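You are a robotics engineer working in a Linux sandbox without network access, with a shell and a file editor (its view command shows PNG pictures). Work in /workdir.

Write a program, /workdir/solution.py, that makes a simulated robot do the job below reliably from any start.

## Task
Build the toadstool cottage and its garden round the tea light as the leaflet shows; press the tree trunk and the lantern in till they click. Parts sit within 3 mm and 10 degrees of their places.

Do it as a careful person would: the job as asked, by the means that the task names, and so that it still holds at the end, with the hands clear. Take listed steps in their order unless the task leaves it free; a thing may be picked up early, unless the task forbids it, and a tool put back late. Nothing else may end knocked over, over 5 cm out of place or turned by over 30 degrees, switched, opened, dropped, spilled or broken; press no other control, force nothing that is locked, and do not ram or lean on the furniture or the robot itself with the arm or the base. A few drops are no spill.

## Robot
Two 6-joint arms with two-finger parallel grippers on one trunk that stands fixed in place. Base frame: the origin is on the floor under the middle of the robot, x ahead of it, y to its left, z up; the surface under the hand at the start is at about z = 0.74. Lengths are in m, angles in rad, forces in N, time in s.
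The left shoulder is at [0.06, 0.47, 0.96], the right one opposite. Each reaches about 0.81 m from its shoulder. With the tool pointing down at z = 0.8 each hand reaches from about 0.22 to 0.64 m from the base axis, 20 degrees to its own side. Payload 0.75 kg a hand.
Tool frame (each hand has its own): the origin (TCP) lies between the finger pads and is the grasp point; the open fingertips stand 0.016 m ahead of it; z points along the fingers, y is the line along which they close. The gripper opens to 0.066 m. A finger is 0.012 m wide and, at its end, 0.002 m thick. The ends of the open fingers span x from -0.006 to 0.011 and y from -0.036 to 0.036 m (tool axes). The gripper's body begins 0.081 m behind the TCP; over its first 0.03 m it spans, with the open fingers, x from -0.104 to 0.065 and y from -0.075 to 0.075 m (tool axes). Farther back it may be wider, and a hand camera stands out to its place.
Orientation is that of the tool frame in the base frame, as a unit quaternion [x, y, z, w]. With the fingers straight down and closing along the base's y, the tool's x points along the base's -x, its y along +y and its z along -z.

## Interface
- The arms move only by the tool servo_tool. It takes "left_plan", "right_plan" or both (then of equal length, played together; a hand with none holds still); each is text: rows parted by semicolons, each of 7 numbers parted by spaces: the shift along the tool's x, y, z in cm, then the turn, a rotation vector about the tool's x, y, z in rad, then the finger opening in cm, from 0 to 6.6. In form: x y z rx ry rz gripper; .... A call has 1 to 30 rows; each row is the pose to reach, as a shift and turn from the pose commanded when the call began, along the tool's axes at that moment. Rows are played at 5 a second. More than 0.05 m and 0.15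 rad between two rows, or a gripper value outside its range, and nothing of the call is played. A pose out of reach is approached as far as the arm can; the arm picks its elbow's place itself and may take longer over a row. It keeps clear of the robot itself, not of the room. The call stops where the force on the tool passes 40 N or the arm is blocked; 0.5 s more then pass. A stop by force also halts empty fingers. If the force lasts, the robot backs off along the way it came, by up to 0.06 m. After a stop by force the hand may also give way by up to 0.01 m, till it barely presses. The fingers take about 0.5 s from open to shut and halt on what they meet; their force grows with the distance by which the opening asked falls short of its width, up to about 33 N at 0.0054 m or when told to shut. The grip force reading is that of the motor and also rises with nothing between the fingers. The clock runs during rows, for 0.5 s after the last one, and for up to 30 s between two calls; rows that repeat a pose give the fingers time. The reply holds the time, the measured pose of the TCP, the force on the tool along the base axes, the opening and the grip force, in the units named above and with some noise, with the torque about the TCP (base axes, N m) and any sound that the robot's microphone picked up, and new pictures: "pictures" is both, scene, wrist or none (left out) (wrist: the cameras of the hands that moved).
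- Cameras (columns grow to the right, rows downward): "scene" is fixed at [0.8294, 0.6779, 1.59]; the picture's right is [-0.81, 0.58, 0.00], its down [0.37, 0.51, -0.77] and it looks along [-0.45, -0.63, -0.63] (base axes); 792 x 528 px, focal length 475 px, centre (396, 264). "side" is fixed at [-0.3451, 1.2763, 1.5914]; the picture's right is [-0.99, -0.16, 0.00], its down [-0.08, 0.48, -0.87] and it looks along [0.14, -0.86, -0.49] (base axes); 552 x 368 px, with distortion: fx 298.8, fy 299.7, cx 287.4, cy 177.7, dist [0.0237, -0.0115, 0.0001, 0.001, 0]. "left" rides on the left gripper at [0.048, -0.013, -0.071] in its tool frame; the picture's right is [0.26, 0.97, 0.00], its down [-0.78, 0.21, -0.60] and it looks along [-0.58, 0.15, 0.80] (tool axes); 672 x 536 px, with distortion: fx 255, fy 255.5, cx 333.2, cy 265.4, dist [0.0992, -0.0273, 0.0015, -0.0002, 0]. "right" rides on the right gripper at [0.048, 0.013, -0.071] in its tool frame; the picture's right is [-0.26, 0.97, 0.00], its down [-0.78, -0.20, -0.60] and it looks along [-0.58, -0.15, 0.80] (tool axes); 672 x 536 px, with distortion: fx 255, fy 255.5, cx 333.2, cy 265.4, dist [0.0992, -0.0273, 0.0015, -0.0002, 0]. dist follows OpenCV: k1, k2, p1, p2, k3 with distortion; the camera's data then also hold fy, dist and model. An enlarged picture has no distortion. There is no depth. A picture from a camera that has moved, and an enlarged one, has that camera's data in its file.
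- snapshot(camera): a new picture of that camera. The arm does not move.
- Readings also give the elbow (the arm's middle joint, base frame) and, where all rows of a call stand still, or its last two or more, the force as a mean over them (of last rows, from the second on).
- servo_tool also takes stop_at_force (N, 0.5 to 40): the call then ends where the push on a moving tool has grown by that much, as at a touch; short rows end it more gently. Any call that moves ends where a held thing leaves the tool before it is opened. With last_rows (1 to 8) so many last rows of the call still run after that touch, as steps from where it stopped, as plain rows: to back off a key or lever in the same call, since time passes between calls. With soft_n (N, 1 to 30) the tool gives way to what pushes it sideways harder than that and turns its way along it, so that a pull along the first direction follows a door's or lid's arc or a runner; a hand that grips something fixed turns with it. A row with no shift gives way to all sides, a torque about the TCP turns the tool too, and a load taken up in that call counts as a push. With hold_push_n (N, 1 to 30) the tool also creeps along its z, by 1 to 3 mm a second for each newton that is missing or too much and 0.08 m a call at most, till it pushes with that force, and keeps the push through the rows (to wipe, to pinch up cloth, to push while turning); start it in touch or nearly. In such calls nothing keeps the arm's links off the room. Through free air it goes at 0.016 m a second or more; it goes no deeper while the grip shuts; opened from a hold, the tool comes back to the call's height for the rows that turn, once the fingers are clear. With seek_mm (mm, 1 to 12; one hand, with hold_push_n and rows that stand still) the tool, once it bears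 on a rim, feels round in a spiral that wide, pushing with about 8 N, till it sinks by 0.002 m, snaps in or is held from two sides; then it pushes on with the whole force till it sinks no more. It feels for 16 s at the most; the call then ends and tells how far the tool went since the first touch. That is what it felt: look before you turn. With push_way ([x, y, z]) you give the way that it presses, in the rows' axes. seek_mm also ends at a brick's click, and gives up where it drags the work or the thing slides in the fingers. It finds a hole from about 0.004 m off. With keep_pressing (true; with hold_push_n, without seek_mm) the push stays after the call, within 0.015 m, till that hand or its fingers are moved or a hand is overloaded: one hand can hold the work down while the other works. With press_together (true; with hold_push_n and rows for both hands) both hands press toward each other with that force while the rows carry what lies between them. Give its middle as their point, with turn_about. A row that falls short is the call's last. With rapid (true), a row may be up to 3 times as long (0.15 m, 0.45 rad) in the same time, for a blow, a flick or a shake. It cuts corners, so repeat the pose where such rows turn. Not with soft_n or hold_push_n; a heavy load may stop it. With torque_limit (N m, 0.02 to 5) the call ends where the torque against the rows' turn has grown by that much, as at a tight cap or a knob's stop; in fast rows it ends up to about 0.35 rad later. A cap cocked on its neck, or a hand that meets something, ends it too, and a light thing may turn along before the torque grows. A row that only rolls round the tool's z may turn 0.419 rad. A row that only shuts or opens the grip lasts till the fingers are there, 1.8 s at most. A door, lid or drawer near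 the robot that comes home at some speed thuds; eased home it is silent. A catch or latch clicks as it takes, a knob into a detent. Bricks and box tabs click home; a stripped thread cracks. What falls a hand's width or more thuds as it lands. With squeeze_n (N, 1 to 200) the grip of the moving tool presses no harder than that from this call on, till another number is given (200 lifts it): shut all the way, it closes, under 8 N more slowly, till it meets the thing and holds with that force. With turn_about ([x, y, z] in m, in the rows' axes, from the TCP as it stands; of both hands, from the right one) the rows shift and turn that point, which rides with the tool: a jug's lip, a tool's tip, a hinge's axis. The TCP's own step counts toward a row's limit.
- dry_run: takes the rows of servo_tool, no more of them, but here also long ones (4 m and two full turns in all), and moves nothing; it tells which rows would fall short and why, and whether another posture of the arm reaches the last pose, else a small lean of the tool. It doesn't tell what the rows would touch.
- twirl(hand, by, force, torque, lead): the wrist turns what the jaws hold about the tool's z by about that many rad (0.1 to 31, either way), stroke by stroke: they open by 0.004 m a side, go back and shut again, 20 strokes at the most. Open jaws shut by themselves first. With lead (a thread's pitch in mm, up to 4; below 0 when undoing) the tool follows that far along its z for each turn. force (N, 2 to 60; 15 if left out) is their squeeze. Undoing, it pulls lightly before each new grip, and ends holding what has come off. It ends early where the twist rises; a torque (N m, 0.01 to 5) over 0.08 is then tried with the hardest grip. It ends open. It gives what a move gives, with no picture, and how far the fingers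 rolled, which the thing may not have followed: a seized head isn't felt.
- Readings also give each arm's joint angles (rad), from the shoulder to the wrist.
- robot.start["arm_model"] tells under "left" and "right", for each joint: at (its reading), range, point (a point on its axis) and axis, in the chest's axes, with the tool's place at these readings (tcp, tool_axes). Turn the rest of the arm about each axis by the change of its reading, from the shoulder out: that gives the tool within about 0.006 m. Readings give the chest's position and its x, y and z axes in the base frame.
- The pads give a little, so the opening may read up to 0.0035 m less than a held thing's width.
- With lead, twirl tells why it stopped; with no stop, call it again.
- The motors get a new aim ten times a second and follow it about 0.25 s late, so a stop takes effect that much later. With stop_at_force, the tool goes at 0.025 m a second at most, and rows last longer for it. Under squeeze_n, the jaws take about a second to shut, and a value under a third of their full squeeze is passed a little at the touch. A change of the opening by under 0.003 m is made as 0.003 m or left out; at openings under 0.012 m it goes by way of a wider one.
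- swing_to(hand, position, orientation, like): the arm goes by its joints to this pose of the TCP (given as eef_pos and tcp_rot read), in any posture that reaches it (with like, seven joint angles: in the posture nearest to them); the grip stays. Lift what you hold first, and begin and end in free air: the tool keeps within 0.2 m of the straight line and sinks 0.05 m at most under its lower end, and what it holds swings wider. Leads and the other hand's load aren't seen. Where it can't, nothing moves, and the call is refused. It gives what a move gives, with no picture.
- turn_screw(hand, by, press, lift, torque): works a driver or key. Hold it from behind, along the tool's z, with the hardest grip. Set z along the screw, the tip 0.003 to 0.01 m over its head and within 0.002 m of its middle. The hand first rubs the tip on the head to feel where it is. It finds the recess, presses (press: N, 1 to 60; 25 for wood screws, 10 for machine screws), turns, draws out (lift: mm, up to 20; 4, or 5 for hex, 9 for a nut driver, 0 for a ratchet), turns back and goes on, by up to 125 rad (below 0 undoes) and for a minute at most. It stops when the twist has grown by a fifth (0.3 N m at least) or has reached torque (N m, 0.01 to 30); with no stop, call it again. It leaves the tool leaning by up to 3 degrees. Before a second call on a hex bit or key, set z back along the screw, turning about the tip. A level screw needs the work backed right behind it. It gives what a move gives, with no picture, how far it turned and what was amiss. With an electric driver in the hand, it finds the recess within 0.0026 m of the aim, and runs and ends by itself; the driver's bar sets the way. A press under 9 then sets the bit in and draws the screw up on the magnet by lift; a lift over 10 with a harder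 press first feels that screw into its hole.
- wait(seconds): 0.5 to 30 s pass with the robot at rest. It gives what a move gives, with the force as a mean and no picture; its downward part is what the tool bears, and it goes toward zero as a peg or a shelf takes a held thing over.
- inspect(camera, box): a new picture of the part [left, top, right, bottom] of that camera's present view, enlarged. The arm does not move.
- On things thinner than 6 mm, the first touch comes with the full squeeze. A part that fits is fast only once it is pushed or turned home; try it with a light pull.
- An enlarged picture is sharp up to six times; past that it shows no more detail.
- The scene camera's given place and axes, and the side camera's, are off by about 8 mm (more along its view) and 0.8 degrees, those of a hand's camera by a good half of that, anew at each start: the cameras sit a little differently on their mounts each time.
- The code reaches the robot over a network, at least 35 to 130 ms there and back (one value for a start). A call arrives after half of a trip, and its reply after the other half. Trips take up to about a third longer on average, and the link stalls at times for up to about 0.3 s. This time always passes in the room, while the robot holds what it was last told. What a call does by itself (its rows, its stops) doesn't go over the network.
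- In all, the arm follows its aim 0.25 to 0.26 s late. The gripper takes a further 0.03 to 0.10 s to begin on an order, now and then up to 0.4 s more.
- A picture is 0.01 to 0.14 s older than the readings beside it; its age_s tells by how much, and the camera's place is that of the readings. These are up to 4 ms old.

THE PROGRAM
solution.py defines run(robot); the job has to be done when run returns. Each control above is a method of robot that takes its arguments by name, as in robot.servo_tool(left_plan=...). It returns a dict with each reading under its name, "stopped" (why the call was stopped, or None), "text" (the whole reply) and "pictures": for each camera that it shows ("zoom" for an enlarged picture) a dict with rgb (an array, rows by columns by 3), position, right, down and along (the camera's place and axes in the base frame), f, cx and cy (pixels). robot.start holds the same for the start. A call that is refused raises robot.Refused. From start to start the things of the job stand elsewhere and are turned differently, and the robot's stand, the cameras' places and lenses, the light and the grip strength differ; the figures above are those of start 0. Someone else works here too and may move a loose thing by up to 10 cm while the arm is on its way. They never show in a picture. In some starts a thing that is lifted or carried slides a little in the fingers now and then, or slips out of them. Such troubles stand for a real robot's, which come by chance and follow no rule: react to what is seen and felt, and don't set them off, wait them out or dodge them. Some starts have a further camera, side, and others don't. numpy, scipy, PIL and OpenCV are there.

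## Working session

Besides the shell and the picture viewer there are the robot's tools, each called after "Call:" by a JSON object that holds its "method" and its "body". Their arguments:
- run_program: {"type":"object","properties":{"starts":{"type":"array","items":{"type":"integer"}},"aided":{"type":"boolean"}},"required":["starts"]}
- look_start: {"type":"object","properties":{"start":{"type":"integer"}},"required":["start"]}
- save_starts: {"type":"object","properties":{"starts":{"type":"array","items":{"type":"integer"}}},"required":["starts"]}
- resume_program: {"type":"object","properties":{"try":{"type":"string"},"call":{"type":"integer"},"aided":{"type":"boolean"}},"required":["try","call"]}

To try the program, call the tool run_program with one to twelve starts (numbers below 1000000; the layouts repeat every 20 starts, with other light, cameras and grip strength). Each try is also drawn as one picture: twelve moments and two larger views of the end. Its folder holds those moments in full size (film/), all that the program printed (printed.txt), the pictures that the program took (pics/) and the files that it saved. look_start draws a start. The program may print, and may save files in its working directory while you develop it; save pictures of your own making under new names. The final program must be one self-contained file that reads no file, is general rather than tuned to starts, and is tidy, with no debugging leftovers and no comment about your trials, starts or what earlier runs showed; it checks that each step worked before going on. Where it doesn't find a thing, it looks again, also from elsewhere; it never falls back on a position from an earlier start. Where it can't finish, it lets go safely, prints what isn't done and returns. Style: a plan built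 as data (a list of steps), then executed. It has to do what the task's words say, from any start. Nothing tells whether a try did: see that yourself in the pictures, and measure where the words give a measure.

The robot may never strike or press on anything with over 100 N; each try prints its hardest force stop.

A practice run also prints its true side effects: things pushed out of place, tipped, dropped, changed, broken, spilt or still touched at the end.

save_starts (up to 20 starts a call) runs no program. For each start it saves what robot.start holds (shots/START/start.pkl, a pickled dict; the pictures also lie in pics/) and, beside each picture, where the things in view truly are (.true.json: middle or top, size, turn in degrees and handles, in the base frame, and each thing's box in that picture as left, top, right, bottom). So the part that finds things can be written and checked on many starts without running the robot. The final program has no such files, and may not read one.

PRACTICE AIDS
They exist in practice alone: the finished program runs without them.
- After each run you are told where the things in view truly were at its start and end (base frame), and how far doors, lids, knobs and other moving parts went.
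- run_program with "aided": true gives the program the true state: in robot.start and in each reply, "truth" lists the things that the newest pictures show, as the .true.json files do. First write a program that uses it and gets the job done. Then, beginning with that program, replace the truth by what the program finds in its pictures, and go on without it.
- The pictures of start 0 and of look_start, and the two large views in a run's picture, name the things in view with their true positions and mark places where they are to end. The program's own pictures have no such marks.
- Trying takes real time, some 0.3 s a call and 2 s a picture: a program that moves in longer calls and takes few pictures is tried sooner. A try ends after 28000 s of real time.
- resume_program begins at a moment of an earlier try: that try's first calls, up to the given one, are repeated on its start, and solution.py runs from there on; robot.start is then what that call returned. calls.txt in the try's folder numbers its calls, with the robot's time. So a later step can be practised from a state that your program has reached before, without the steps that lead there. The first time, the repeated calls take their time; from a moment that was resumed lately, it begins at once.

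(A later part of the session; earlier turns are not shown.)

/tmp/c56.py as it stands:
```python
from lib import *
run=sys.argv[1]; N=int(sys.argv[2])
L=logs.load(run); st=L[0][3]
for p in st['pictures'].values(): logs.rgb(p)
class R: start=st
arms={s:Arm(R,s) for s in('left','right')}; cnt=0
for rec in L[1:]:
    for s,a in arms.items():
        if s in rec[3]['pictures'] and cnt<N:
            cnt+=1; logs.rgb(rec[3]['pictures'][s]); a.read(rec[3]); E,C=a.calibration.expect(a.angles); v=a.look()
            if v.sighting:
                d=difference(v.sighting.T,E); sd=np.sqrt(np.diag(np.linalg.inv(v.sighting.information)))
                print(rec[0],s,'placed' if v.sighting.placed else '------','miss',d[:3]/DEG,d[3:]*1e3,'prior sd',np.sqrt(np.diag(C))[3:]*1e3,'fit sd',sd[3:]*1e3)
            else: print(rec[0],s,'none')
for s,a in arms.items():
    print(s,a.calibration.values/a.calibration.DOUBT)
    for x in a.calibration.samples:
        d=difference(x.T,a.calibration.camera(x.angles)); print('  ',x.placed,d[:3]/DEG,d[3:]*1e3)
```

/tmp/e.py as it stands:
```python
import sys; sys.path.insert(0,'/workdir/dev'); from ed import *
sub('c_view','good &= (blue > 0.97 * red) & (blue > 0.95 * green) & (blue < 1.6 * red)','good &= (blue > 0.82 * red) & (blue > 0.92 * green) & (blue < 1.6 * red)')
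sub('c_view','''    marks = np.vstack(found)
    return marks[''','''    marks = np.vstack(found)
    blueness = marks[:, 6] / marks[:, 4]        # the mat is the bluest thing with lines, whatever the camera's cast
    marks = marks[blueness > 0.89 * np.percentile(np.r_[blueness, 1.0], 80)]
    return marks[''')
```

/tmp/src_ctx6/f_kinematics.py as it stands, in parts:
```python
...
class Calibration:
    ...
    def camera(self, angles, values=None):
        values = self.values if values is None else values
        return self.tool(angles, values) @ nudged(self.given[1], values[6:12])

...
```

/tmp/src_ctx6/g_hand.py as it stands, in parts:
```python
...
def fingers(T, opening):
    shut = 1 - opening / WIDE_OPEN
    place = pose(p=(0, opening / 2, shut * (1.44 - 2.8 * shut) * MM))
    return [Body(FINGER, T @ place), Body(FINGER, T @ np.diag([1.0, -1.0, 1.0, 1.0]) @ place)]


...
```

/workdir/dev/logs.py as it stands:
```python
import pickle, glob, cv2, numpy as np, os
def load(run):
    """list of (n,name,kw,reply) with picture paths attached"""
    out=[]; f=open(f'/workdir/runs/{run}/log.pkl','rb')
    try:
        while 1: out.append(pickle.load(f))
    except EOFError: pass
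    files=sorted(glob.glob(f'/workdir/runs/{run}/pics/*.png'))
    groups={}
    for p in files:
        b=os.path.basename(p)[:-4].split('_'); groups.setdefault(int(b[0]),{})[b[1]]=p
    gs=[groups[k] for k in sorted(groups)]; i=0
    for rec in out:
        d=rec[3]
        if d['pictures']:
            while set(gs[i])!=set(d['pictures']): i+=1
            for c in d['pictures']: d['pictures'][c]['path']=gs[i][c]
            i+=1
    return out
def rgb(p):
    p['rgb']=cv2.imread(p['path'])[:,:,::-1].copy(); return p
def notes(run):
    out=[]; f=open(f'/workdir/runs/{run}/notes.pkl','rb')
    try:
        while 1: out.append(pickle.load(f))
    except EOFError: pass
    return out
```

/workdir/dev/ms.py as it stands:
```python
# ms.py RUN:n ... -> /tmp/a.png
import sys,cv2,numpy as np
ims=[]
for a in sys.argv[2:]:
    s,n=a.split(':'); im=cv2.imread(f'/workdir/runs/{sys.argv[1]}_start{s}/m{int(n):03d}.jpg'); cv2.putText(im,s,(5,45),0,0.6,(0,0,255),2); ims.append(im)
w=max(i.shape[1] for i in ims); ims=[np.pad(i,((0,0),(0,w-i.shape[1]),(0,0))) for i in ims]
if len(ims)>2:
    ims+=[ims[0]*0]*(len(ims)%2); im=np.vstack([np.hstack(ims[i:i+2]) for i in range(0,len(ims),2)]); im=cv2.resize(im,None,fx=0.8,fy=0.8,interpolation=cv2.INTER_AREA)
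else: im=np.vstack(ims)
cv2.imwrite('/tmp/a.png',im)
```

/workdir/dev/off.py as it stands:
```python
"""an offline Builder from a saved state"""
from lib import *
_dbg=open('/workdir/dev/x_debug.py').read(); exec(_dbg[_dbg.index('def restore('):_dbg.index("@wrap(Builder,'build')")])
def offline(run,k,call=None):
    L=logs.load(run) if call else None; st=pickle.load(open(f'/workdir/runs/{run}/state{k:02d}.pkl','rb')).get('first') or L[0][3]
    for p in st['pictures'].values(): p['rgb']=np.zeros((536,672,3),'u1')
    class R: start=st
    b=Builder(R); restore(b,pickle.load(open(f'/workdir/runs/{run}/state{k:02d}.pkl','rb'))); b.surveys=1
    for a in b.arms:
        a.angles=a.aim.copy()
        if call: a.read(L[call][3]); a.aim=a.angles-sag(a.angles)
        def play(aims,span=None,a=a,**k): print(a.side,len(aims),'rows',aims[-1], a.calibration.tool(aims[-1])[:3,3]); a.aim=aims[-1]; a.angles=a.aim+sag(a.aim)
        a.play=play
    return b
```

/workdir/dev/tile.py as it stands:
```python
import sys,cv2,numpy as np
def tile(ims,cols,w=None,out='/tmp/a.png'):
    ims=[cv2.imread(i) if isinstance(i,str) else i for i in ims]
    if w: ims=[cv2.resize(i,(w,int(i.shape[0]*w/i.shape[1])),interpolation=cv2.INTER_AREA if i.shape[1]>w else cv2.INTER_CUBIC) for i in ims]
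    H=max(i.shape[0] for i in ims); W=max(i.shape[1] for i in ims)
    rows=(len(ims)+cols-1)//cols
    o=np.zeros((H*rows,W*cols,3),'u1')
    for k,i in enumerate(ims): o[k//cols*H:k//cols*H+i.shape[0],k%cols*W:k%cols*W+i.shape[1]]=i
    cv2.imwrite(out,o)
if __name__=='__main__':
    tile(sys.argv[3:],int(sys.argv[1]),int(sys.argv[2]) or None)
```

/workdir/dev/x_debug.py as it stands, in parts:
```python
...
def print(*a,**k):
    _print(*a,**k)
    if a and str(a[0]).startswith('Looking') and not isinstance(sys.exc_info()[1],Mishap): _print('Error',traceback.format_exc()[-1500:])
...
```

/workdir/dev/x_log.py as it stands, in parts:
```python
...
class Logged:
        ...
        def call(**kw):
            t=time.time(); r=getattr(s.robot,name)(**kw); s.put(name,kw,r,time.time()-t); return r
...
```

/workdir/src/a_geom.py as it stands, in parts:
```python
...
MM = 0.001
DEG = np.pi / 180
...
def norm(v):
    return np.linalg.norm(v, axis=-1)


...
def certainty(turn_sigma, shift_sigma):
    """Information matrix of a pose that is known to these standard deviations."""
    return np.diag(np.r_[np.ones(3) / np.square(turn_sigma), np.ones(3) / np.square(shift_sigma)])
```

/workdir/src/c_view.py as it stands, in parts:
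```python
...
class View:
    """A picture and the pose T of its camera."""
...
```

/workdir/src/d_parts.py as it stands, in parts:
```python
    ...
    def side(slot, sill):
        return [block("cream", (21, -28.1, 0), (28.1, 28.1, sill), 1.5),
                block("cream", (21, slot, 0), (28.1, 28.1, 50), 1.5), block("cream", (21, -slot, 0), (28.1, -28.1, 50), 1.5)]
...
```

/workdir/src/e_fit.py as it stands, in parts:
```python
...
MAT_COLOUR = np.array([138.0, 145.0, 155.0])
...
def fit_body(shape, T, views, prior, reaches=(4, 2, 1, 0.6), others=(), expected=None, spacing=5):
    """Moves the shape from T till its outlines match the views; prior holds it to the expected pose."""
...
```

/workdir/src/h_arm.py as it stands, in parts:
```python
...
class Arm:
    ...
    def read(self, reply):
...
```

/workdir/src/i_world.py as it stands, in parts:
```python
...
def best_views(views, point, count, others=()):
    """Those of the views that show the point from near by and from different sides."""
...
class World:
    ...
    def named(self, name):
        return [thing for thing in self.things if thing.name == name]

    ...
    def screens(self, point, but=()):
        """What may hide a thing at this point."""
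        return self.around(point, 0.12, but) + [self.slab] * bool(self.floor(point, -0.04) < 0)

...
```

```bash
cd /workdir && sed -i "s/sub('c_view'/sub('src\/c_view.py'/" /tmp/e.py && dev/py /tmp/e.py; dev/py /tmp/c56.py 026_start56 24 | head -26;  dev/py /tmp/c56.py 026_start52 24 | head -24 | cut -c1-70; dev/py dev/ms.py 026 43:259 43:260 58:300 58:305; cat src/g_hand.py
```

```text
7 left placed miss [ 0.39 -2.8  -0.94] [5.9  4.77 0.91] prior sd [28.9  26.92 30.82] fit sd [0.06 0.06 0.05]
8 left ------ miss [0.56 0.   0.  ] [ 0.3  -0.69 -2.3 ] prior sd [4.93 7.41 4.92] fit sd [0.1  0.09 0.07]
9 left ------ miss [-0.34  0.34 -0.02] [-0.28 -0.8   0.09] prior sd [6.57 9.48 2.92] fit sd [0.07 0.09 0.06]
10 left ------ miss [ 0.24 -0.16  0.18] [0.06 1.67 0.97] prior sd [2.78 3.57 1.93] fit sd [0.07 0.08 0.07]
11 left placed miss [-0.   -0.02 -0.02] [-0.2   0.74  0.31] prior sd [0.98 1.31 0.54] fit sd [0.07 0.06 0.06]
12 left placed miss [ 0.03  0.11 -0.01] [-0.03 -0.32  0.54] prior sd [1.19 0.7  0.4 ] fit sd [0.1  0.1  0.09]
13 left placed miss [-0.06 -0.09 -0.01] [ 0.18  0.07 -0.06] prior sd [0.28 0.43 0.29] fit sd [0.08 0.05 0.04]
14 left placed miss [-0.08  0.04 -0.01] [ 0.08 -0.06 -0.04] prior sd [0.27 0.31 0.3 ] fit sd [0.07 0.06 0.07]
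15 left placed miss [ 0.09 -0.01 -0.01] [ 0.08 -0.02 -0.02] prior sd [0.29 0.31 0.29] fit sd [0.09 0.06 0.05]
16 left placed miss [ 0.05 -0.03 -0.08] [-0.05  0.26  0.04] prior sd [0.23 0.25 0.26] fit sd [0.05 0.04 0.03]
17 left placed miss [-0.07  0.15 -0.01] [0.35 0.18 0.11] prior sd [0.26 0.23 0.24] fit sd [0.09 0.08 0.07]
18 left placed miss [-0.05  0.05 -0.06] [ 0.06 -0.05  0.2 ] prior sd [0.31 0.27 0.27] fit sd [0.06 0.04 0.09]
20 right placed miss [0.78 0.07 2.12] [-6.36  8.68  0.68] prior sd [28.91 26.94 30.85] fit sd [0.1  0.1  0.08]
21 right ------ miss [0.32 0.52 0.15] [-1.57  4.78  0.75] prior sd [4.86 7.47 4.98] fit sd [0.21 0.31 0.13]
22 right ------ miss [-0.4  -0.13 -0.12] [-2.65  4.85 -0.81] prior sd [6.51 9.47 2.86] fit sd [0.1  0.21 0.07]
23 right ------ miss [ 0.08 -0.04  0.03] [ 1.07 -2.48 -0.02] prior sd [2.78 3.64 1.92] fit sd [0.13 0.18 0.2 ]
24 right ------ miss [ 0.09 -0.02 -0.08] [-0.28  0.85  0.24] prior sd [1.11 1.42 0.62] fit sd [0.08 0.07 0.07]
25 right ------ miss [ 0.14 -0.07 -0.03] [0.18 0.02 0.19] prior sd [3.62 2.71 0.97] fit sd [0.08 0.09 0.09]
26 right placed miss [-0.24 -0.15 -0.07] [0.49 0.29 0.02] prior sd [0.68 0.82 0.3 ] fit sd [0.09 0.07 0.07]
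27 right placed miss [-0.09  0.01  0.12] [0.15 0.31 0.35] prior sd [0.28 0.32 0.31] fit sd [0.1  0.08 0.1 ]
28 right placed miss [0.11 0.07 0.01] [ 0.08  0.03 -0.12] prior sd [0.31 0.32 0.29] fit sd [0.06 0.05 0.04]
29 right placed miss [-0.02 -0.08  0.01] [-0.    0.18  0.41] prior sd [0.24 0.26 0.26] fit sd [0.06 0.05 0.03]
30 right placed miss [-0.07 -0.09  0.04] [-0.37  0.05 -0.13] prior sd [0.27 0.23 0.25] fit sd [0.16 0.17 0.16]
31 right placed miss [ 0.   -0.04 -0.09] [-0.15  0.17 -0.09] prior sd [0.32 0.28 0.28] fit sd [0.1  0.08 0.17]
left [ 0.19  0.51 -0.25  0.09  0.4  -0.02 -0.47 -1.09 -0.05 -0.52 -0.17 -0.24 -0.   -0.2  -0.03  0.91 -0.3  -0.49 -0.02 -0.06  0.15 -0.28]
   True [-0.01  0.01 -0.04] [-0.01 -0.01 -0.08]
7 left placed miss [ 1.51 -0.85  0.46] [ 8.35  0.97 -0.58] prior sd [2
8 left ------ miss [-0.39 -0.07 -0.15] [ 2.31 -0.41 -2.12] prior sd [4
9 left ------ miss [-0.14  0.27 -0.16] [ 4.11 -4.53  1.31] prior sd [6
10 left ------ miss [ 0.23  0.39 -0.18] [-4.25  4.88 -3.76] prior sd [
11 left placed miss [-0.04 -0.    0.12] [ 1.32 -0.29 -0.72] prior sd [
12 left placed miss [ 0.06 -0.13  0.1 ] [-0.35 -0.2  -0.14] prior sd [
13 left placed miss [ 0.03 -0.05 -0.02] [-0.47 -0.33  0.08] prior sd [
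14 left placed miss [-0.02  0.08  0.01] [-0.17 -0.14 -0.07] prior sd [
15 left placed miss [-0.   -0.04 -0.02] [-0.1   0.12 -0.05] prior sd [
16 left placed miss [ 0.05 -0.04  0.  ] [-0.24  0.01  0.01] prior sd [
17 left placed miss [-0.11  0.02 -0.05] [-0.    0.28 -0.47] prior sd [
18 left placed miss [0.02 0.   0.05] [-0.37 -0.3  -0.23] prior sd [0.3
20 right placed miss [0.4  0.92 0.26] [-4.44  4.31 11.  ] prior sd [28
21 right ------ miss [-0.25  0.25 -0.04] [-2.13 -4.34 -4.24] prior sd 
22 right ------ miss [ 0.11 -0.33  0.24] [0.01 4.99 5.92] prior sd [6.
23 right ------ miss [ 0.37  0.45 -0.06] [-4.42  1.83 -1.99] prior sd 
24 right ------ miss [-0.2  -0.07 -0.11] [ 0.96 -0.91 -0.93] prior sd 
25 right ------ miss [ 0.01  0.02 -0.11] [-2.91 -1.69 -0.21] prior sd 
26 right placed miss [-0.08 -0.09 -0.03] [-1.54  0.45 -0.11] prior sd 
27 right placed miss [0.16 0.06 0.01] [-0.12 -0.47 -0.08] prior sd [0.
28 right placed miss [-0.08 -0.02  0.  ] [0.26 0.06 0.02] prior sd [0.
29 right placed miss [ 0.03 -0.   -0.05] [-0.12 -0.02 -0.13] prior sd 
30 right placed miss [0.13 0.06 0.  ] [ 0.25 -0.31 -0.18] prior sd [0.
31 right placed miss [-0.06 -0.13 -0.06] [-0.15 -0.21  0.05] prior sd 


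# ---------------------------------------------------------------- the hand, in millimetres along the tool's axes

def slabs(*levels):
    """A convex piece through rectangles (z, least x, most x, least y, most y)."""
    return solid("dark", [(x, y, z) for z, x0, x1, y0, y1 in levels for x in (x0, x1) for y in (y0, y1)])


KNUCKLE = (-30, -19.3, 17.6, 4.67, 22.1)
FINGER = Shape([slabs((16.3, -1.75, 8.3, 0, 1.4), KNUCKLE), slabs(KNUCKLE, (-50, -31, 28, 5, 29), (-81, -22, 22, 0, 30))])
PALM = Shape([slabs((-81, -22, 22, -75, 75), (-111, -22, 22, -75, 75)), slabs((-81, -104, -60, -24, 24), (-130, -104, 0, -24, 24)),
              slabs((-67, 52, 58, -26, 26), (-81, 36, 66, -26, 26), (-111, 0, 60, -26, 26)),
              slabs((-100, -32, 32, -38, 38), (-235, -32, 32, -38, 38))])
PAD = np.array([3.3, 0.0, 14.3]) * MM       # the point between the fingertips that grips
WIDE_OPEN = 66 * MM


def fingers(T, opening):
    shut = 1 - opening / WIDE_OPEN
    place = pose(p=(0, opening / 2, shut * (1.44 - 2.8 * shut) * MM))
    return [Body(FINGER, T @ place), Body(FINGER, T @ np.diag([1.0, -1.0, 1.0, 1.0]) @ place)]


def hand(T, opening):
    return [*fingers(T, opening), Body(PALM, T)]
```

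View /tmp/a.png

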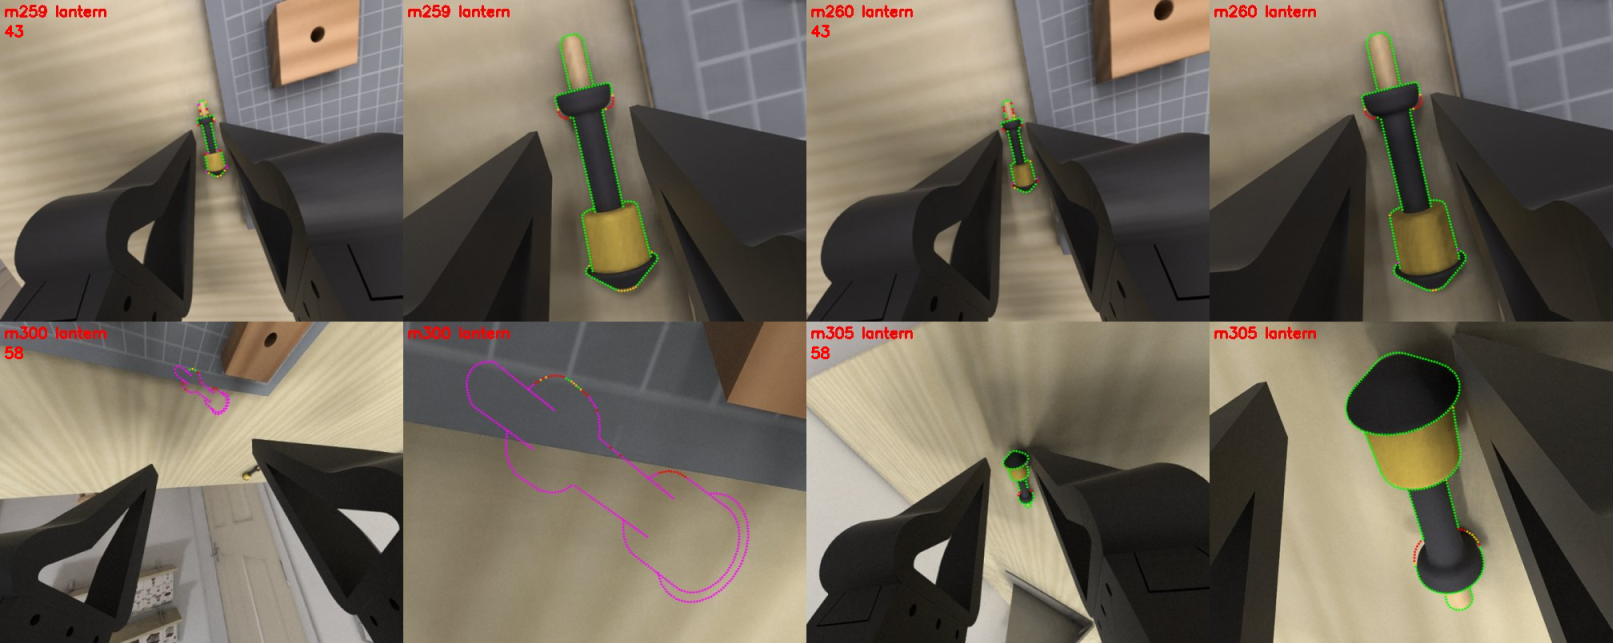

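```bash
cd /workdir && cat > /tmp/c.py <<'E'
from lib import *
L=logs.load('026_start43')
for n in range(782,790):
    r=L[n]; d=r[3]
    if r[1]!='inspect': print(n,r[1],{k:(v if k[-4:]!='plan' else v[-70:]) for k,v in r[2].items()},d['right_eef_pos'],d['right_ft_force'],d['right_ft_torque'],d['right_opening'],d['right_gripper_force'],d['stopped'])
print(L[784][3]['text'])
E
dev/py /tmp/c.py; cat src/j_plan.py
```

```text
782 servo_tool {'right_plan': ' 1.74000; -0.71547 -0.07371 2.01338 -0.00000 -0.00000 -0.00000 1.74000', 'pictures': 'wrist'} [0.5517, -0.3048, 0.759] [-2.4, -0.6, 0.5] [-0.05, 0.09, 0.01] 0.0171 0.0 None
784 servo_tool {'right_plan': '00000 0.00000; 0.00000 0.00000 0.00000 0.00000 0.00000 0.00000 0.00000', 'squeeze_n': 200} [0.5511, -0.3036, 0.7588] [-1.9, -0.8, 0.4] [-0.03, -0.03, 0.0] 0.0063 0.5 stopped in row 1 (right hand): the force on the tool passed its limit at 40 N (the readings are from after the stop); the commanded pose is now the measured one
785 servo_tool {'right_plan': ' 0.00000; 3.33239 1.16367 -14.70231 -0.04017 -0.18211 -0.02352 0.00000'} [0.5687, -0.2989, 0.8943] [1.6, 0.7, -3.2] [0.05, -0.13, -0.02] 0.0051 31.1 None
786 swing_to {'hand': 'right', 'position': [0.5724789761635236, -0.2971110220602101, 0.9225893431581239], 'orientation': [-0.02709483887739197, 0.9958341758968193, 0.04578407634022799, -0.07405391398017283], 'like': [np.float64(0.27913094130677485), np.float64(0.8479256918599971), 0.0, np.float64(0.7044765706963585), np.float64(0.12667148545097892), np.float64(1.7094834441256368), np.float64(0.23469788082008267)]} [0.5695, -0.2988, 0.899] [0.4, 0.0, -2.0] [0.06, -0.1, 0.02] 0.0051 30.8 None
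787 servo_tool {'right_plan': '0.00000; 23.62438 -14.77352 -13.35203 0.09684 -0.33972 0.04542 0.00000'} [0.3674, -0.4694, 1.0677] [2.7, -0.7, 2.5] [0.03, 0.15, -0.02] 0.0051 31.0 None
788 servo_tool {'left_plan': ' 6.60000; 8.39788 -25.50668 15.20698 -0.17256 0.11699 -0.03084 6.60000', 'pictures': 'wrist'} [0.3669, -0.4695, 1.0678] [2.3, 0.0, 1.0] [0.06, 0.11, -0.02] 0.0051 31.2 None
789 servo_tool {'left_plan': ' 6.60000; -11.92382 2.27415 1.32570 -0.27692 -0.16835 -1.20346 6.60000', 'pictures': 'wrist'} [0.3665, -0.4693, 1.0677] [2.6, 0.7, 0.7] [0.05, 0.05, -0.02] 0.0051 31.6 None
clock: 1634.9
left_eef_pos: [0.3661, 0.4714, 1.0675]
left_tcp_rot: [0.001, 0.996, -0.001, 0.089]
left_ft_force: [1.3, -0.1, 1.5]
left_mean force: [1.74, 0.43, 0.43]
left_ft_torque: [-0.01, 0.09, -0.02]
left_opening: 0.051
left_gripper_force: 0.1
left_joint angles: [-0.007, -0.291, 0.0, 1.862, 0.003, 1.393, -0.009]
left_elbow: [0.031, 0.47, 1.2641]
right_eef_pos: [0.5511, -0.3036, 0.7588]
right_tcp_rot: [-0.02, 0.984, 0.018, -0.177]
right_ft_force: [-1.9, -0.8, 0.4]
right_mean force: [-5.49, -0.93, 6.46]
right_ft_torque: [-0.03, -0.03, 0.0]
right_opening: 0.0063
right_gripper_force: 0.5
right_joint angles: [0.279, 1.131, 0.0, 0.737, 0.124, 1.611, 0.222]
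right_elbow: [0.3451, -0.3881, 1.034]
right joints allow a turn about the tool's z of: [2.793, -3.142]
chest position: [0.0001, -0.0, 0.96]
chest axes: [[1.0, 0.0, 0.0], [0.0, 1.0, 0.0], [0.0, 0.0, 1.0]]
stops so far: 1, the hardest at 40 N
stopped in row 1 (right hand): the force on the tool passed its limit at 40 N (the readings are from after the stop); the commanded pose is now the measured one


# ---------------------------------------------------------------- what goes where

@dataclass
class Step:
    part: str
    host: str               # the thing that takes the part
    seats: list             # a pose in the host's frame for each such part
    depth: float            # how far it slides along its own axis to get there
    drop: float = 0.0       # how far above its seat it may be let go
    click: bool = False


def seat(x, y, z, yaw=0.0):
    return pose(rot_z(yaw), np.array([x, y, z]) * MM)


SPOT_SEATS = [pose(rot_z(k * 90 * DEG)) @ seat(26.5, 0, 25.6) @ pose(rot_y(SPOT_LEAN)) @ seat(0.25, 0, -10.35) for k in range(4)]
WINDOW_SEATS = [seat(0, y, 22, 90 * DEG) for y in (-24.55, 24.55)]
FENCE_SEATS = [seat(*place, LAWN_TOP - 10.2, yaw) for place, yaw in FENCE_PLACES]

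PLAN = [
    Step("tea light", "base", [seat(*PLINTH, LAWN_TOP)], 6 * MM, 3 * MM),
    Step("wall", "base", [seat(*PLINTH, LAWN_TOP)], 7 * MM, 2 * MM),
    Step("door", "wall", [seat(-24.55, 0, 6.4, 180 * DEG)], 43.6 * MM, 21 * MM),
    Step("window", "wall", WINDOW_SEATS, 28 * MM, 21 * MM),
    Step("roof", "wall", [seat(0, 0, 43.1)], 7 * MM),
    Step("spot", "roof", SPOT_SEATS, 10.35 * MM, 3 * MM),
    Step("trunk", "base", [seat(*TREE_HOLE, LAWN_TOP - 11)], 11 * MM, click=True),
    Step("large tier", "trunk", [seat(0, 0, 30.9, -90 * DEG)], 42 * MM, 18 * MM),
    Step("medium tier", "trunk", [seat(0, 0, 46.6, -90 * DEG)], 26.2 * MM, 12 * MM),
    Step("small tier", "trunk", [seat(0, 0, 61.6, -90 * DEG)], 11.2 * MM, 3 * MM),
    Step("fence", "base", FENCE_SEATS, 9.3 * MM, 3 * MM),
    Step("lantern", "base", [seat(*LANTERN_HOLE, LAWN_TOP - 11.15)], 11.15 * MM, click=True),
]


# ---------------------------------------------------------------- choosing grips
# A leeway from 0 to 1 gives up more and more of the margins that a plan should have.

SPARE_TRAVEL = np.array([0.12, 0.055, 0.12, 0.12, 0.12, 0.12])      # of each joint


class Grasps:
    """Poses of the tool in a thing's frame, with the width between the fingers and a cost."""

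    def __init__(self, shape, entries):
        self.shape = shape
        self.T, self.width, self.cost = (np.array(column) for column in zip(*entries))
        self.fitting = {}

    def fits(self, i):
        """Whether the shut fingers meet the thing with their tips first."""
        if i not in self.fitting:
            thing = Body(self.shape, np.eye(4))
            self.fitting[i] = min(body.gap(thing, MM) for body in hand(self.T[i], self.width[i])) > -0.8 * MM
        return self.fitting[i]


@cache
def grasps_of(name, firm=False):
    entries = []
    for point, axis, width, cost in firm and KINDS[name].firm_grips or KINDS[name].grips:
        for side in (1, -1) if KINDS[name].turns == 1 else (1,):
            y = side * np.array(axis, float)
            for angle in np.arange(0, 360, 7.5) * DEG:
                z = turn(y * angle) @ (FACE if y[2] else FOOT)
                R = np.c_[np.cross(y, z), y, z]
                entries.append((pose(R, np.array(point) * MM - R @ PAD), width * MM, cost))
    return Grasps(KINDS[name].shape, entries)


def strain(angles, leeway=0.0):
    """What a posture costs: little in the middle of the arm's reach, infinite where it won't do."""
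    stretch, roll, pitch = angles[..., 2], np.abs(angles[..., 3]), angles[..., 4]
    fine = (np.minimum(angles - LOWEST, HIGHEST - angles) > SPARE_TRAVEL * (1 - 0.7 * leeway)).all(-1) & clears_stand(angles)
    fine &= (stretch > 0.7 - 0.3 * leeway) & (pitch > 0.25 - 0.1 * leeway) & (roll < 2.1 + 0.3 * leeway)
    cost = 3 * np.maximum(1.15 - stretch, 0) ** 2 + 8 * np.maximum(0.6 - pitch, 0) ** 2 + 0.15 * roll ** 2 + 0.03 * angles[..., 5] ** 2
    return np.where(fine, cost, np.inf)


def headroom(world, tools, opening):
    """The heights of the fingers and of the palm above the mat or the table, for an array of tool poses."""
    tips = FINGER.points + np.multiply.outer(opening, (0, 0.5, 0))[..., None, :]
    heights = []
    for local in (np.concatenate([tips, tips * (1, -1, 1)], -2), PALM.points):
        points = local @ np.swapaxes(tools[:, :3, :3], 1, 2) + tools[:, None, :3, 3]
        heights.append((points[..., 2] - world.floor(points)).min(1))
    return heights


def room(bodies, obstacles, limit):
    return min([body.gap(other, limit) for body in bodies for other in obstacles], default=limit)


@dataclass
class Pose:
    """A pose at which a thing is taken or let go, so far above where it rests."""
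    T: np.ndarray
    axis: np.ndarray        # along which it comes and goes
    run: float = 0.0        # how far along the axis the hand has to find its way
    drop: float = 0.0
    cost: float = 0.0
    final: bool = False     # whether it is the thing's seat


class Station:
    """What each grasp costs an arm for a thing at one of several poses; room round the hand is checked on demand."""

    def __init__(self, world, arm, thing, grasps, poses, leeway=0.0):
        self.world, self.arm, self.thing, self.grasps = world, arm, thing, grasps
        self.least_room, self.last_resort = 0.3 - 0.25 * leeway, leeway >= 0.9
        turns = [pose(rot_z(2 * np.pi * k / thing.kind.turns)) for k in range(thing.kind.turns)]
        self.poses = [replace(entry, T=entry.T @ T) for entry in poses for T in turns]
        self.tools = np.array([shifted(entry.T, entry.axis * entry.drop) for entry in self.poses])[:, None] @ grasps.T
        self.costs, self.openings = np.full(self.tools.shape[:2], np.inf), {}
        s, i = np.nonzero((self.tools[..., 2, 2] < 0.1 * leeway - 0.3) & (np.abs(self.tools[..., 2, 1]) < 0.5 + 0.1 * leeway))
        if len(s):
            tools = self.tools[s, i]
            tips, palm = headroom(world, tools, grasps.width[i] + 8 * MM)
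            above = tools.copy()
            above[:, :3, 3] += np.array([entry.axis * (entry.run + 20 * MM) for entry in self.poses])[s]
            cost = np.maximum(strain(arm.calibration.angles(tools), leeway), strain(arm.calibration.angles(above), leeway + 0.3))
            cost += 4.8 * (1 + tools[:, 2, 2]) ** 2 + 4 * tools[:, 2, 1] ** 2
            cost += np.clip(1 - tips / (3 * MM), 0, 1) ** 2 + np.clip(1 - palm / 0.025, 0, 1) ** 2
            cost += np.array([entry.cost for entry in self.poses])[s]
            self.costs[s, i] = np.where((tips > (0.5 - leeway) * MM) & (palm > (6 - 3 * leeway) * MM), cost, np.inf)

    def check(self, s, i):
        """Chooses how far the fingers open, and adds the cost of the room that this leaves."""
        entry, tool, width = self.poses[s], self.tools[s, i], self.grasps.width[i]
        self.openings[s, i], best = None, 0.0
        if self.grasps.fits(i):
            thing, obstacles = Body(self.thing.shape, entry.T), self.world.around(tool[:3, 3], 0.16, [self.thing])
            rises = np.arange(0, entry.run + 24 * MM, 7 * MM)
            brush = 1.5 * MM * (self.last_resort and not entry.run)     # how far a finger may push a neighbour aside
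            for play in np.multiply([11] + [21] * int(width < 7 * MM) + [6.5] + [4.5] * int(brush > 0), MM):
                opening = min(max(width + play, 13 * MM), WIDE_OPEN)
                least = min(1.0, (opening - width) / (9 * MM))
                for rise in rises:
                    *tips, palm = hand(shifted(tool, entry.axis * rise), opening)
                    shut = fingers(shifted(tool, entry.axis * rise), width) if rise < 8 * MM and entry.run else []
                    wanted = 4 * MM + min(rise / 5, 2.5 * MM)
                    least = min(least, (room(tips + shut, obstacles, wanted) + brush) / wanted, room(tips, [thing], 3 * MM) / (3 * MM))
                    if least > max(best, self.least_room) and rise in (rises[0], rises[-1]):
                        least = min(least, room([palm], [*obstacles, thing], 0.018) / 0.018)
                    if least <= max(best, self.least_room):
                        break
                if least > max(best, self.least_room):
                    self.openings[s, i], best = opening, least
                if best > 0.72:
                    break
        else:
            self.costs[:, i] = np.inf
        self.costs[s, i] += 5 * (1 - best) ** 2 if best else np.inf


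@dataclass
class Hold:
    pose: Pose
    tool: np.ndarray
    width: float
    opening: float


@dataclass
class Leg:
    """One grasp that takes a thing through some stations."""
    cost: float
    arm: Arm = None
    holds: list = ()


def cost_of(leg):
    return leg.cost


def best_leg(stations, limit=np.inf):
    grasps = stations[0].grasps
    for _ in range(1500):
        totals = grasps.cost + sum(station.costs.min(0) for station in stations)
        i = totals.argmin()
        if not totals[i] < limit:
            break
        chosen = [(station, station.costs[:, i].argmin()) for station in stations]
        unchecked = [(station, s) for station, s in chosen if (s, i) not in station.openings]
        if not unchecked:
            holds = [Hold(station.poses[s], station.tools[s, i], grasps.width[i], station.openings[s, i]) for station, s in chosen]
            return Leg(totals[i], stations[0].arm, holds)
        station, s = unchecked[-1]
        station.check(s, i)
    return Leg(np.inf)


def seat_poses(step, seats):
    drops = np.linspace(0, step.drop, int(np.ceil(step.drop / (3 * MM))) + 1)
    return [Pose(T, T[:3, 2], step.depth - drop, drop, drop / 0.012, True) for T in seats for drop in drops]


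def free_places(world, thing):
    """A few places on the mat where there is room to put a thing down and take it anew."""
    xs, ys = (np.arange(low + 0.05, high - 0.05, 0.015) for low, high in world.mat.T)
    places = np.array([(x, y, 0.005) for x in xs for y in ys])
    others = [other for other in world.things if other is not thing]
    free = np.min([other.shape.distance(apply(inverse(other.T), places)) for other in others], axis=0) - thing.shape.radius
    merit = np.minimum(free, 0.045) - 0.06 * np.abs(places[:, 0] - 0.38)
    return [places[(merit - 0.15 * np.abs(places[:, 1] - y)).argmax()] * (1, 1, 0) for y in (0.0, 0.14, -0.14)]


def layovers(world, thing, rests, drop=0.0, cost=0.0):
    """Poses in which a thing may be put down on the mat, with one of these directions of its own pointing down."""
    poses, kind = [], thing.kind
    for place in free_places(world, thing):
        for rest in rests:
            for yaw in np.arange(0, 360 / kind.turns if rest == FOOT else 360, 30) * DEG:
                R = rot_z(yaw) @ shortest_turn(rest, -UP)
                T = pose(R, [*(place - R @ kind.shape.centre)[:2], -(kind.shape.points @ R[2]).min()])
                poses.append(Pose(T, UP, MM, drop, cost))
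    return poses


def resting_poses(world, thing):
    """Poses in which a thing may be put down, the better ways first."""
    return layovers(world, thing, thing.kind.layovers), layovers(world, thing, thing.kind.makeshifts, cost=3.5)


def direct_leg(world, arms, thing, stops, leeway, firm=False):
    """The best leg by either arm through one pose of each of the stops."""
    grasps = grasps_of(thing.name, firm)
    return min((best_leg([Station(world, arm, thing, grasps, poses, leeway) for poses in stops]) for arm in arms), key=cost_of)


def first_leg(world, arms, thing, start, goals, leeway):
    """The leg that takes a thing from the start to one of the goals, or to a layover if that makes it easier."""
    grasps = grasps_of(thing.name)
    starts, ends = ([Station(world, arm, thing, grasps, poses, leeway) for arm in arms] for poses in ([start], goals))
    best = min(map(best_leg, zip(starts, ends)), key=cost_of)
    if best.cost <= 4 + sum(min(best_leg([station], best.cost).cost for station in stations) for stations in (starts, ends)):
        return best

    def bound(sides):
        return sum(min((grasps.cost + a.costs.min(0) + b.costs.min(0)).min() for a, b in side) for side in sides)

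    for poses in resting_poses(world, thing):
        options = []
        for layover in poses:
            stops = [[replace(layover, T=T, cost=1.5 + thing.moves)] for T in (layover.T, thing.kind.settled(layover.T))]
            middles = [Station(world, arm, thing, grasps, stops[0], leeway) for arm in arms]
            restarts = [Station(world, arm, thing, grasps, stops[1], leeway) for arm in arms] if thing.kind.leans else middles
            options.append((list(zip(starts, middles)), list(zip(restarts, ends))))
        for _ in range(6):
            options.sort(key=bound)
            for sides in options[:4]:
                if bound(sides) < best.cost - 0.3:
                    there, on = (min((best_leg(pair, best.cost) for pair in side), key=cost_of) for side in sides)
                    best = min(best, replace(there, cost=there.cost + on.cost), key=cost_of)
            options = options[4:]
        if best.holds:
            break
    return best
```

```bash
cd /workdir && cat > dev/when.py <<'E'
"""when.py run k name : in which wide pictures is the thing still at its place of state k"""
from off import *
run,k,name=sys.argv[1],int(sys.argv[2]),sys.argv[3]; lo,hi=map(int,sys.argv[4:6])
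b=offline(run,k); L=logs.load(run); t=[x for x in b.world.named(name) if not x.host][0]
for rec in L[lo:hi]:
    for a in b.arms:
        if a.side in rec[3]['pictures']:
            a.read(rec[3]); T=a.calibration.camera(a.angles); p=dict(rec[3]['pictures'][a.side]); p['rgb']=np.zeros((536,672,3),'u1'); v=View(p,T); v.screens=fingers(a.tool,a.opening)
            if best_views([v],t.centre,1) and norm(v.eye-t.centre)<0.35:
                v.rgb=logs.rgb(p)['rgb']; v.balance=MAT_COLOUR/np.median(a.mat_colours[:20],axis=0)
                f=fit_body(t.shape,t.T,[v],certainty(3*DEG,2*MM),(4,2.5,1.5,0.8),b.world.screens(t.centre,[t])); print(rec[0],a.side[0],'%.2f/%d'%(f.score,f.count),end='; ')
E
dev/py dev/when.py 026_start58 16 lantern 30 990; grep -n "=====" runs/026_start58/printed.txt | cut -c1-40 | tr '\n' ' '
```

```text
31 r 0.44/34; 36 r 0.64/37; 42 r 0.67/32; 46 r 0.66/32; 283 r 0.47/26; 513 r 0.53/35; 517 r 0.66/48; 525 r 0.69/49; 526 r 0.10/105; 529 r 0.08/74; 987 r 0.06/68; 3:[32] ===== 0 tea light real 266 clock  27:[72] ===== 1 wall real 376 clock 200. 54:[120] ===== 2 door real 521 clock 311 84:[165] ===== 3 window real 633 clock 4 123:[228] ===== 4 window real 796 clock  155:[280] ===== 5 roof real 920 clock 62 184:[321] ===== 6 spot real 1027 clock 6 212:[360] ===== 7 spot real 1131 clock 7 240:[400] ===== 8 spot real 1236 clock 8 267:[441] ===== 9 spot real 1359 clock 9 299:[510] ===== 10 trunk real 1529 clock 333:[561] ===== 11 large tier real 1687  385:[642] ===== 12 medium tier real 1925 411:[682] ===== 13 small tier real 2033  445:[745] ===== 14 fence real 2195 clock 549:[924] ===== 15 fence real 2698 clock 589:[983] ===== 16 lantern real 2868 clo 638:[1084] ===== 16 lantern real 3091 cl 
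```

```bash
cd /workdir && sed -n '299,310p' runs/026_start58/printed.txt | cut -c1-200; cat > dev/pp.py <<'E'
"""pp.py run call[:side] ... -> /tmp/a.png"""
import sys; sys.path.insert(0,'/workdir/dev'); import logs,cv2,numpy as np
L=logs.load(sys.argv[1]); ims=[]
for a in sys.argv[2:]:
    for s,p in L[int(a)][3]['pictures'].items():
        im=cv2.resize(cv2.imread(p['path']),(560,447),interpolation=cv2.INTER_AREA); cv2.putText(im,a+' '+s,(5,20),0,0.6,(0,0,255),2); ims.append(im)
c=min(3,len(ims)); ims+=[ims[0]*0]*(-len(ims)%c)
cv2.imwrite('/tmp/a.png',np.vstack([np.hstack(ims[i:i+c]) for i in range(0,len(ims),c)]))
E
dev/py dev/pp.py 026_start58 517 525 526; sed -n 517,529p runs/026_start58/calls.txt | tr '\n' ';'
```

```text
[510] ===== 10 trunk real 1529 clock 1072.3
[510] PICK trunk right [ 590.15 -310.13   39.11] tilt 23 w 14.4 open 25.4 q [ 0.25  0.72  1.47  0.29  0.6  -0.6 ]
[514]   m154 trunk s=0.84 n=384 d( -0.1   0.1   0.2)mm (  0.1   0.1   0.0)deg doubt 0.29
[518]   m155 trunk s=0.82 n=586 d( -0.1   0.2   0.1)mm (  0.2   0.1   0.0)deg doubt 0.15
[524]   settle right d( -1.0  -0.0  -1.4)mm (  0.0   0.0   0.0)deg x6 left [ 0.54  0.09 -0.38]
[526]   slide right [  0.74  -0.09 -60.81] short [ 0.37 -0.99  0.76] F [ 0.21 -0.19  1.46]
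[527]   m156 trunk s=0.84 n=276 d(  0.0   0.1  -0.1)mm (  0.0   0.1   0.0)deg doubt 0.34
[528]   fingers right span 0.0 opening 12.2 grip 32.5
[528]   held  pad in thing [-0.2   0.72 21.39]
[529]   slide right [ 0.  0. 35.] short [-0.65  0.72 -0.32] F [ 1.24  0.24 -3.35]
[530]   m157 trunk s=0.82 n=261 d( -0.3   0.7   0.2)mm ( -0.2   0.9   0.0)deg doubt 0.31
[530] PLACE trunk [539.83 -63.97   9.05] tilt 23 drop 0 open 24.7 q [ 0.73  0.93  1.02 -0.04  0.76  0.12]
517 1099.2 s servo_tool;518 1099.5 s inspect;519 1103.0 s servo_tool;520 1106.0 s servo_tool;521 1109.0 s servo_tool;522 1112.0 s servo_tool;523 1114.9 s servo_tool;524 1117.9 s servo_tool;525 1118.7 s servo_tool;526 1123.0 s servo_tool;527 1123.4 s inspect;528 1125.0 s servo_tool;529 1127.8 s servo_tool;
```

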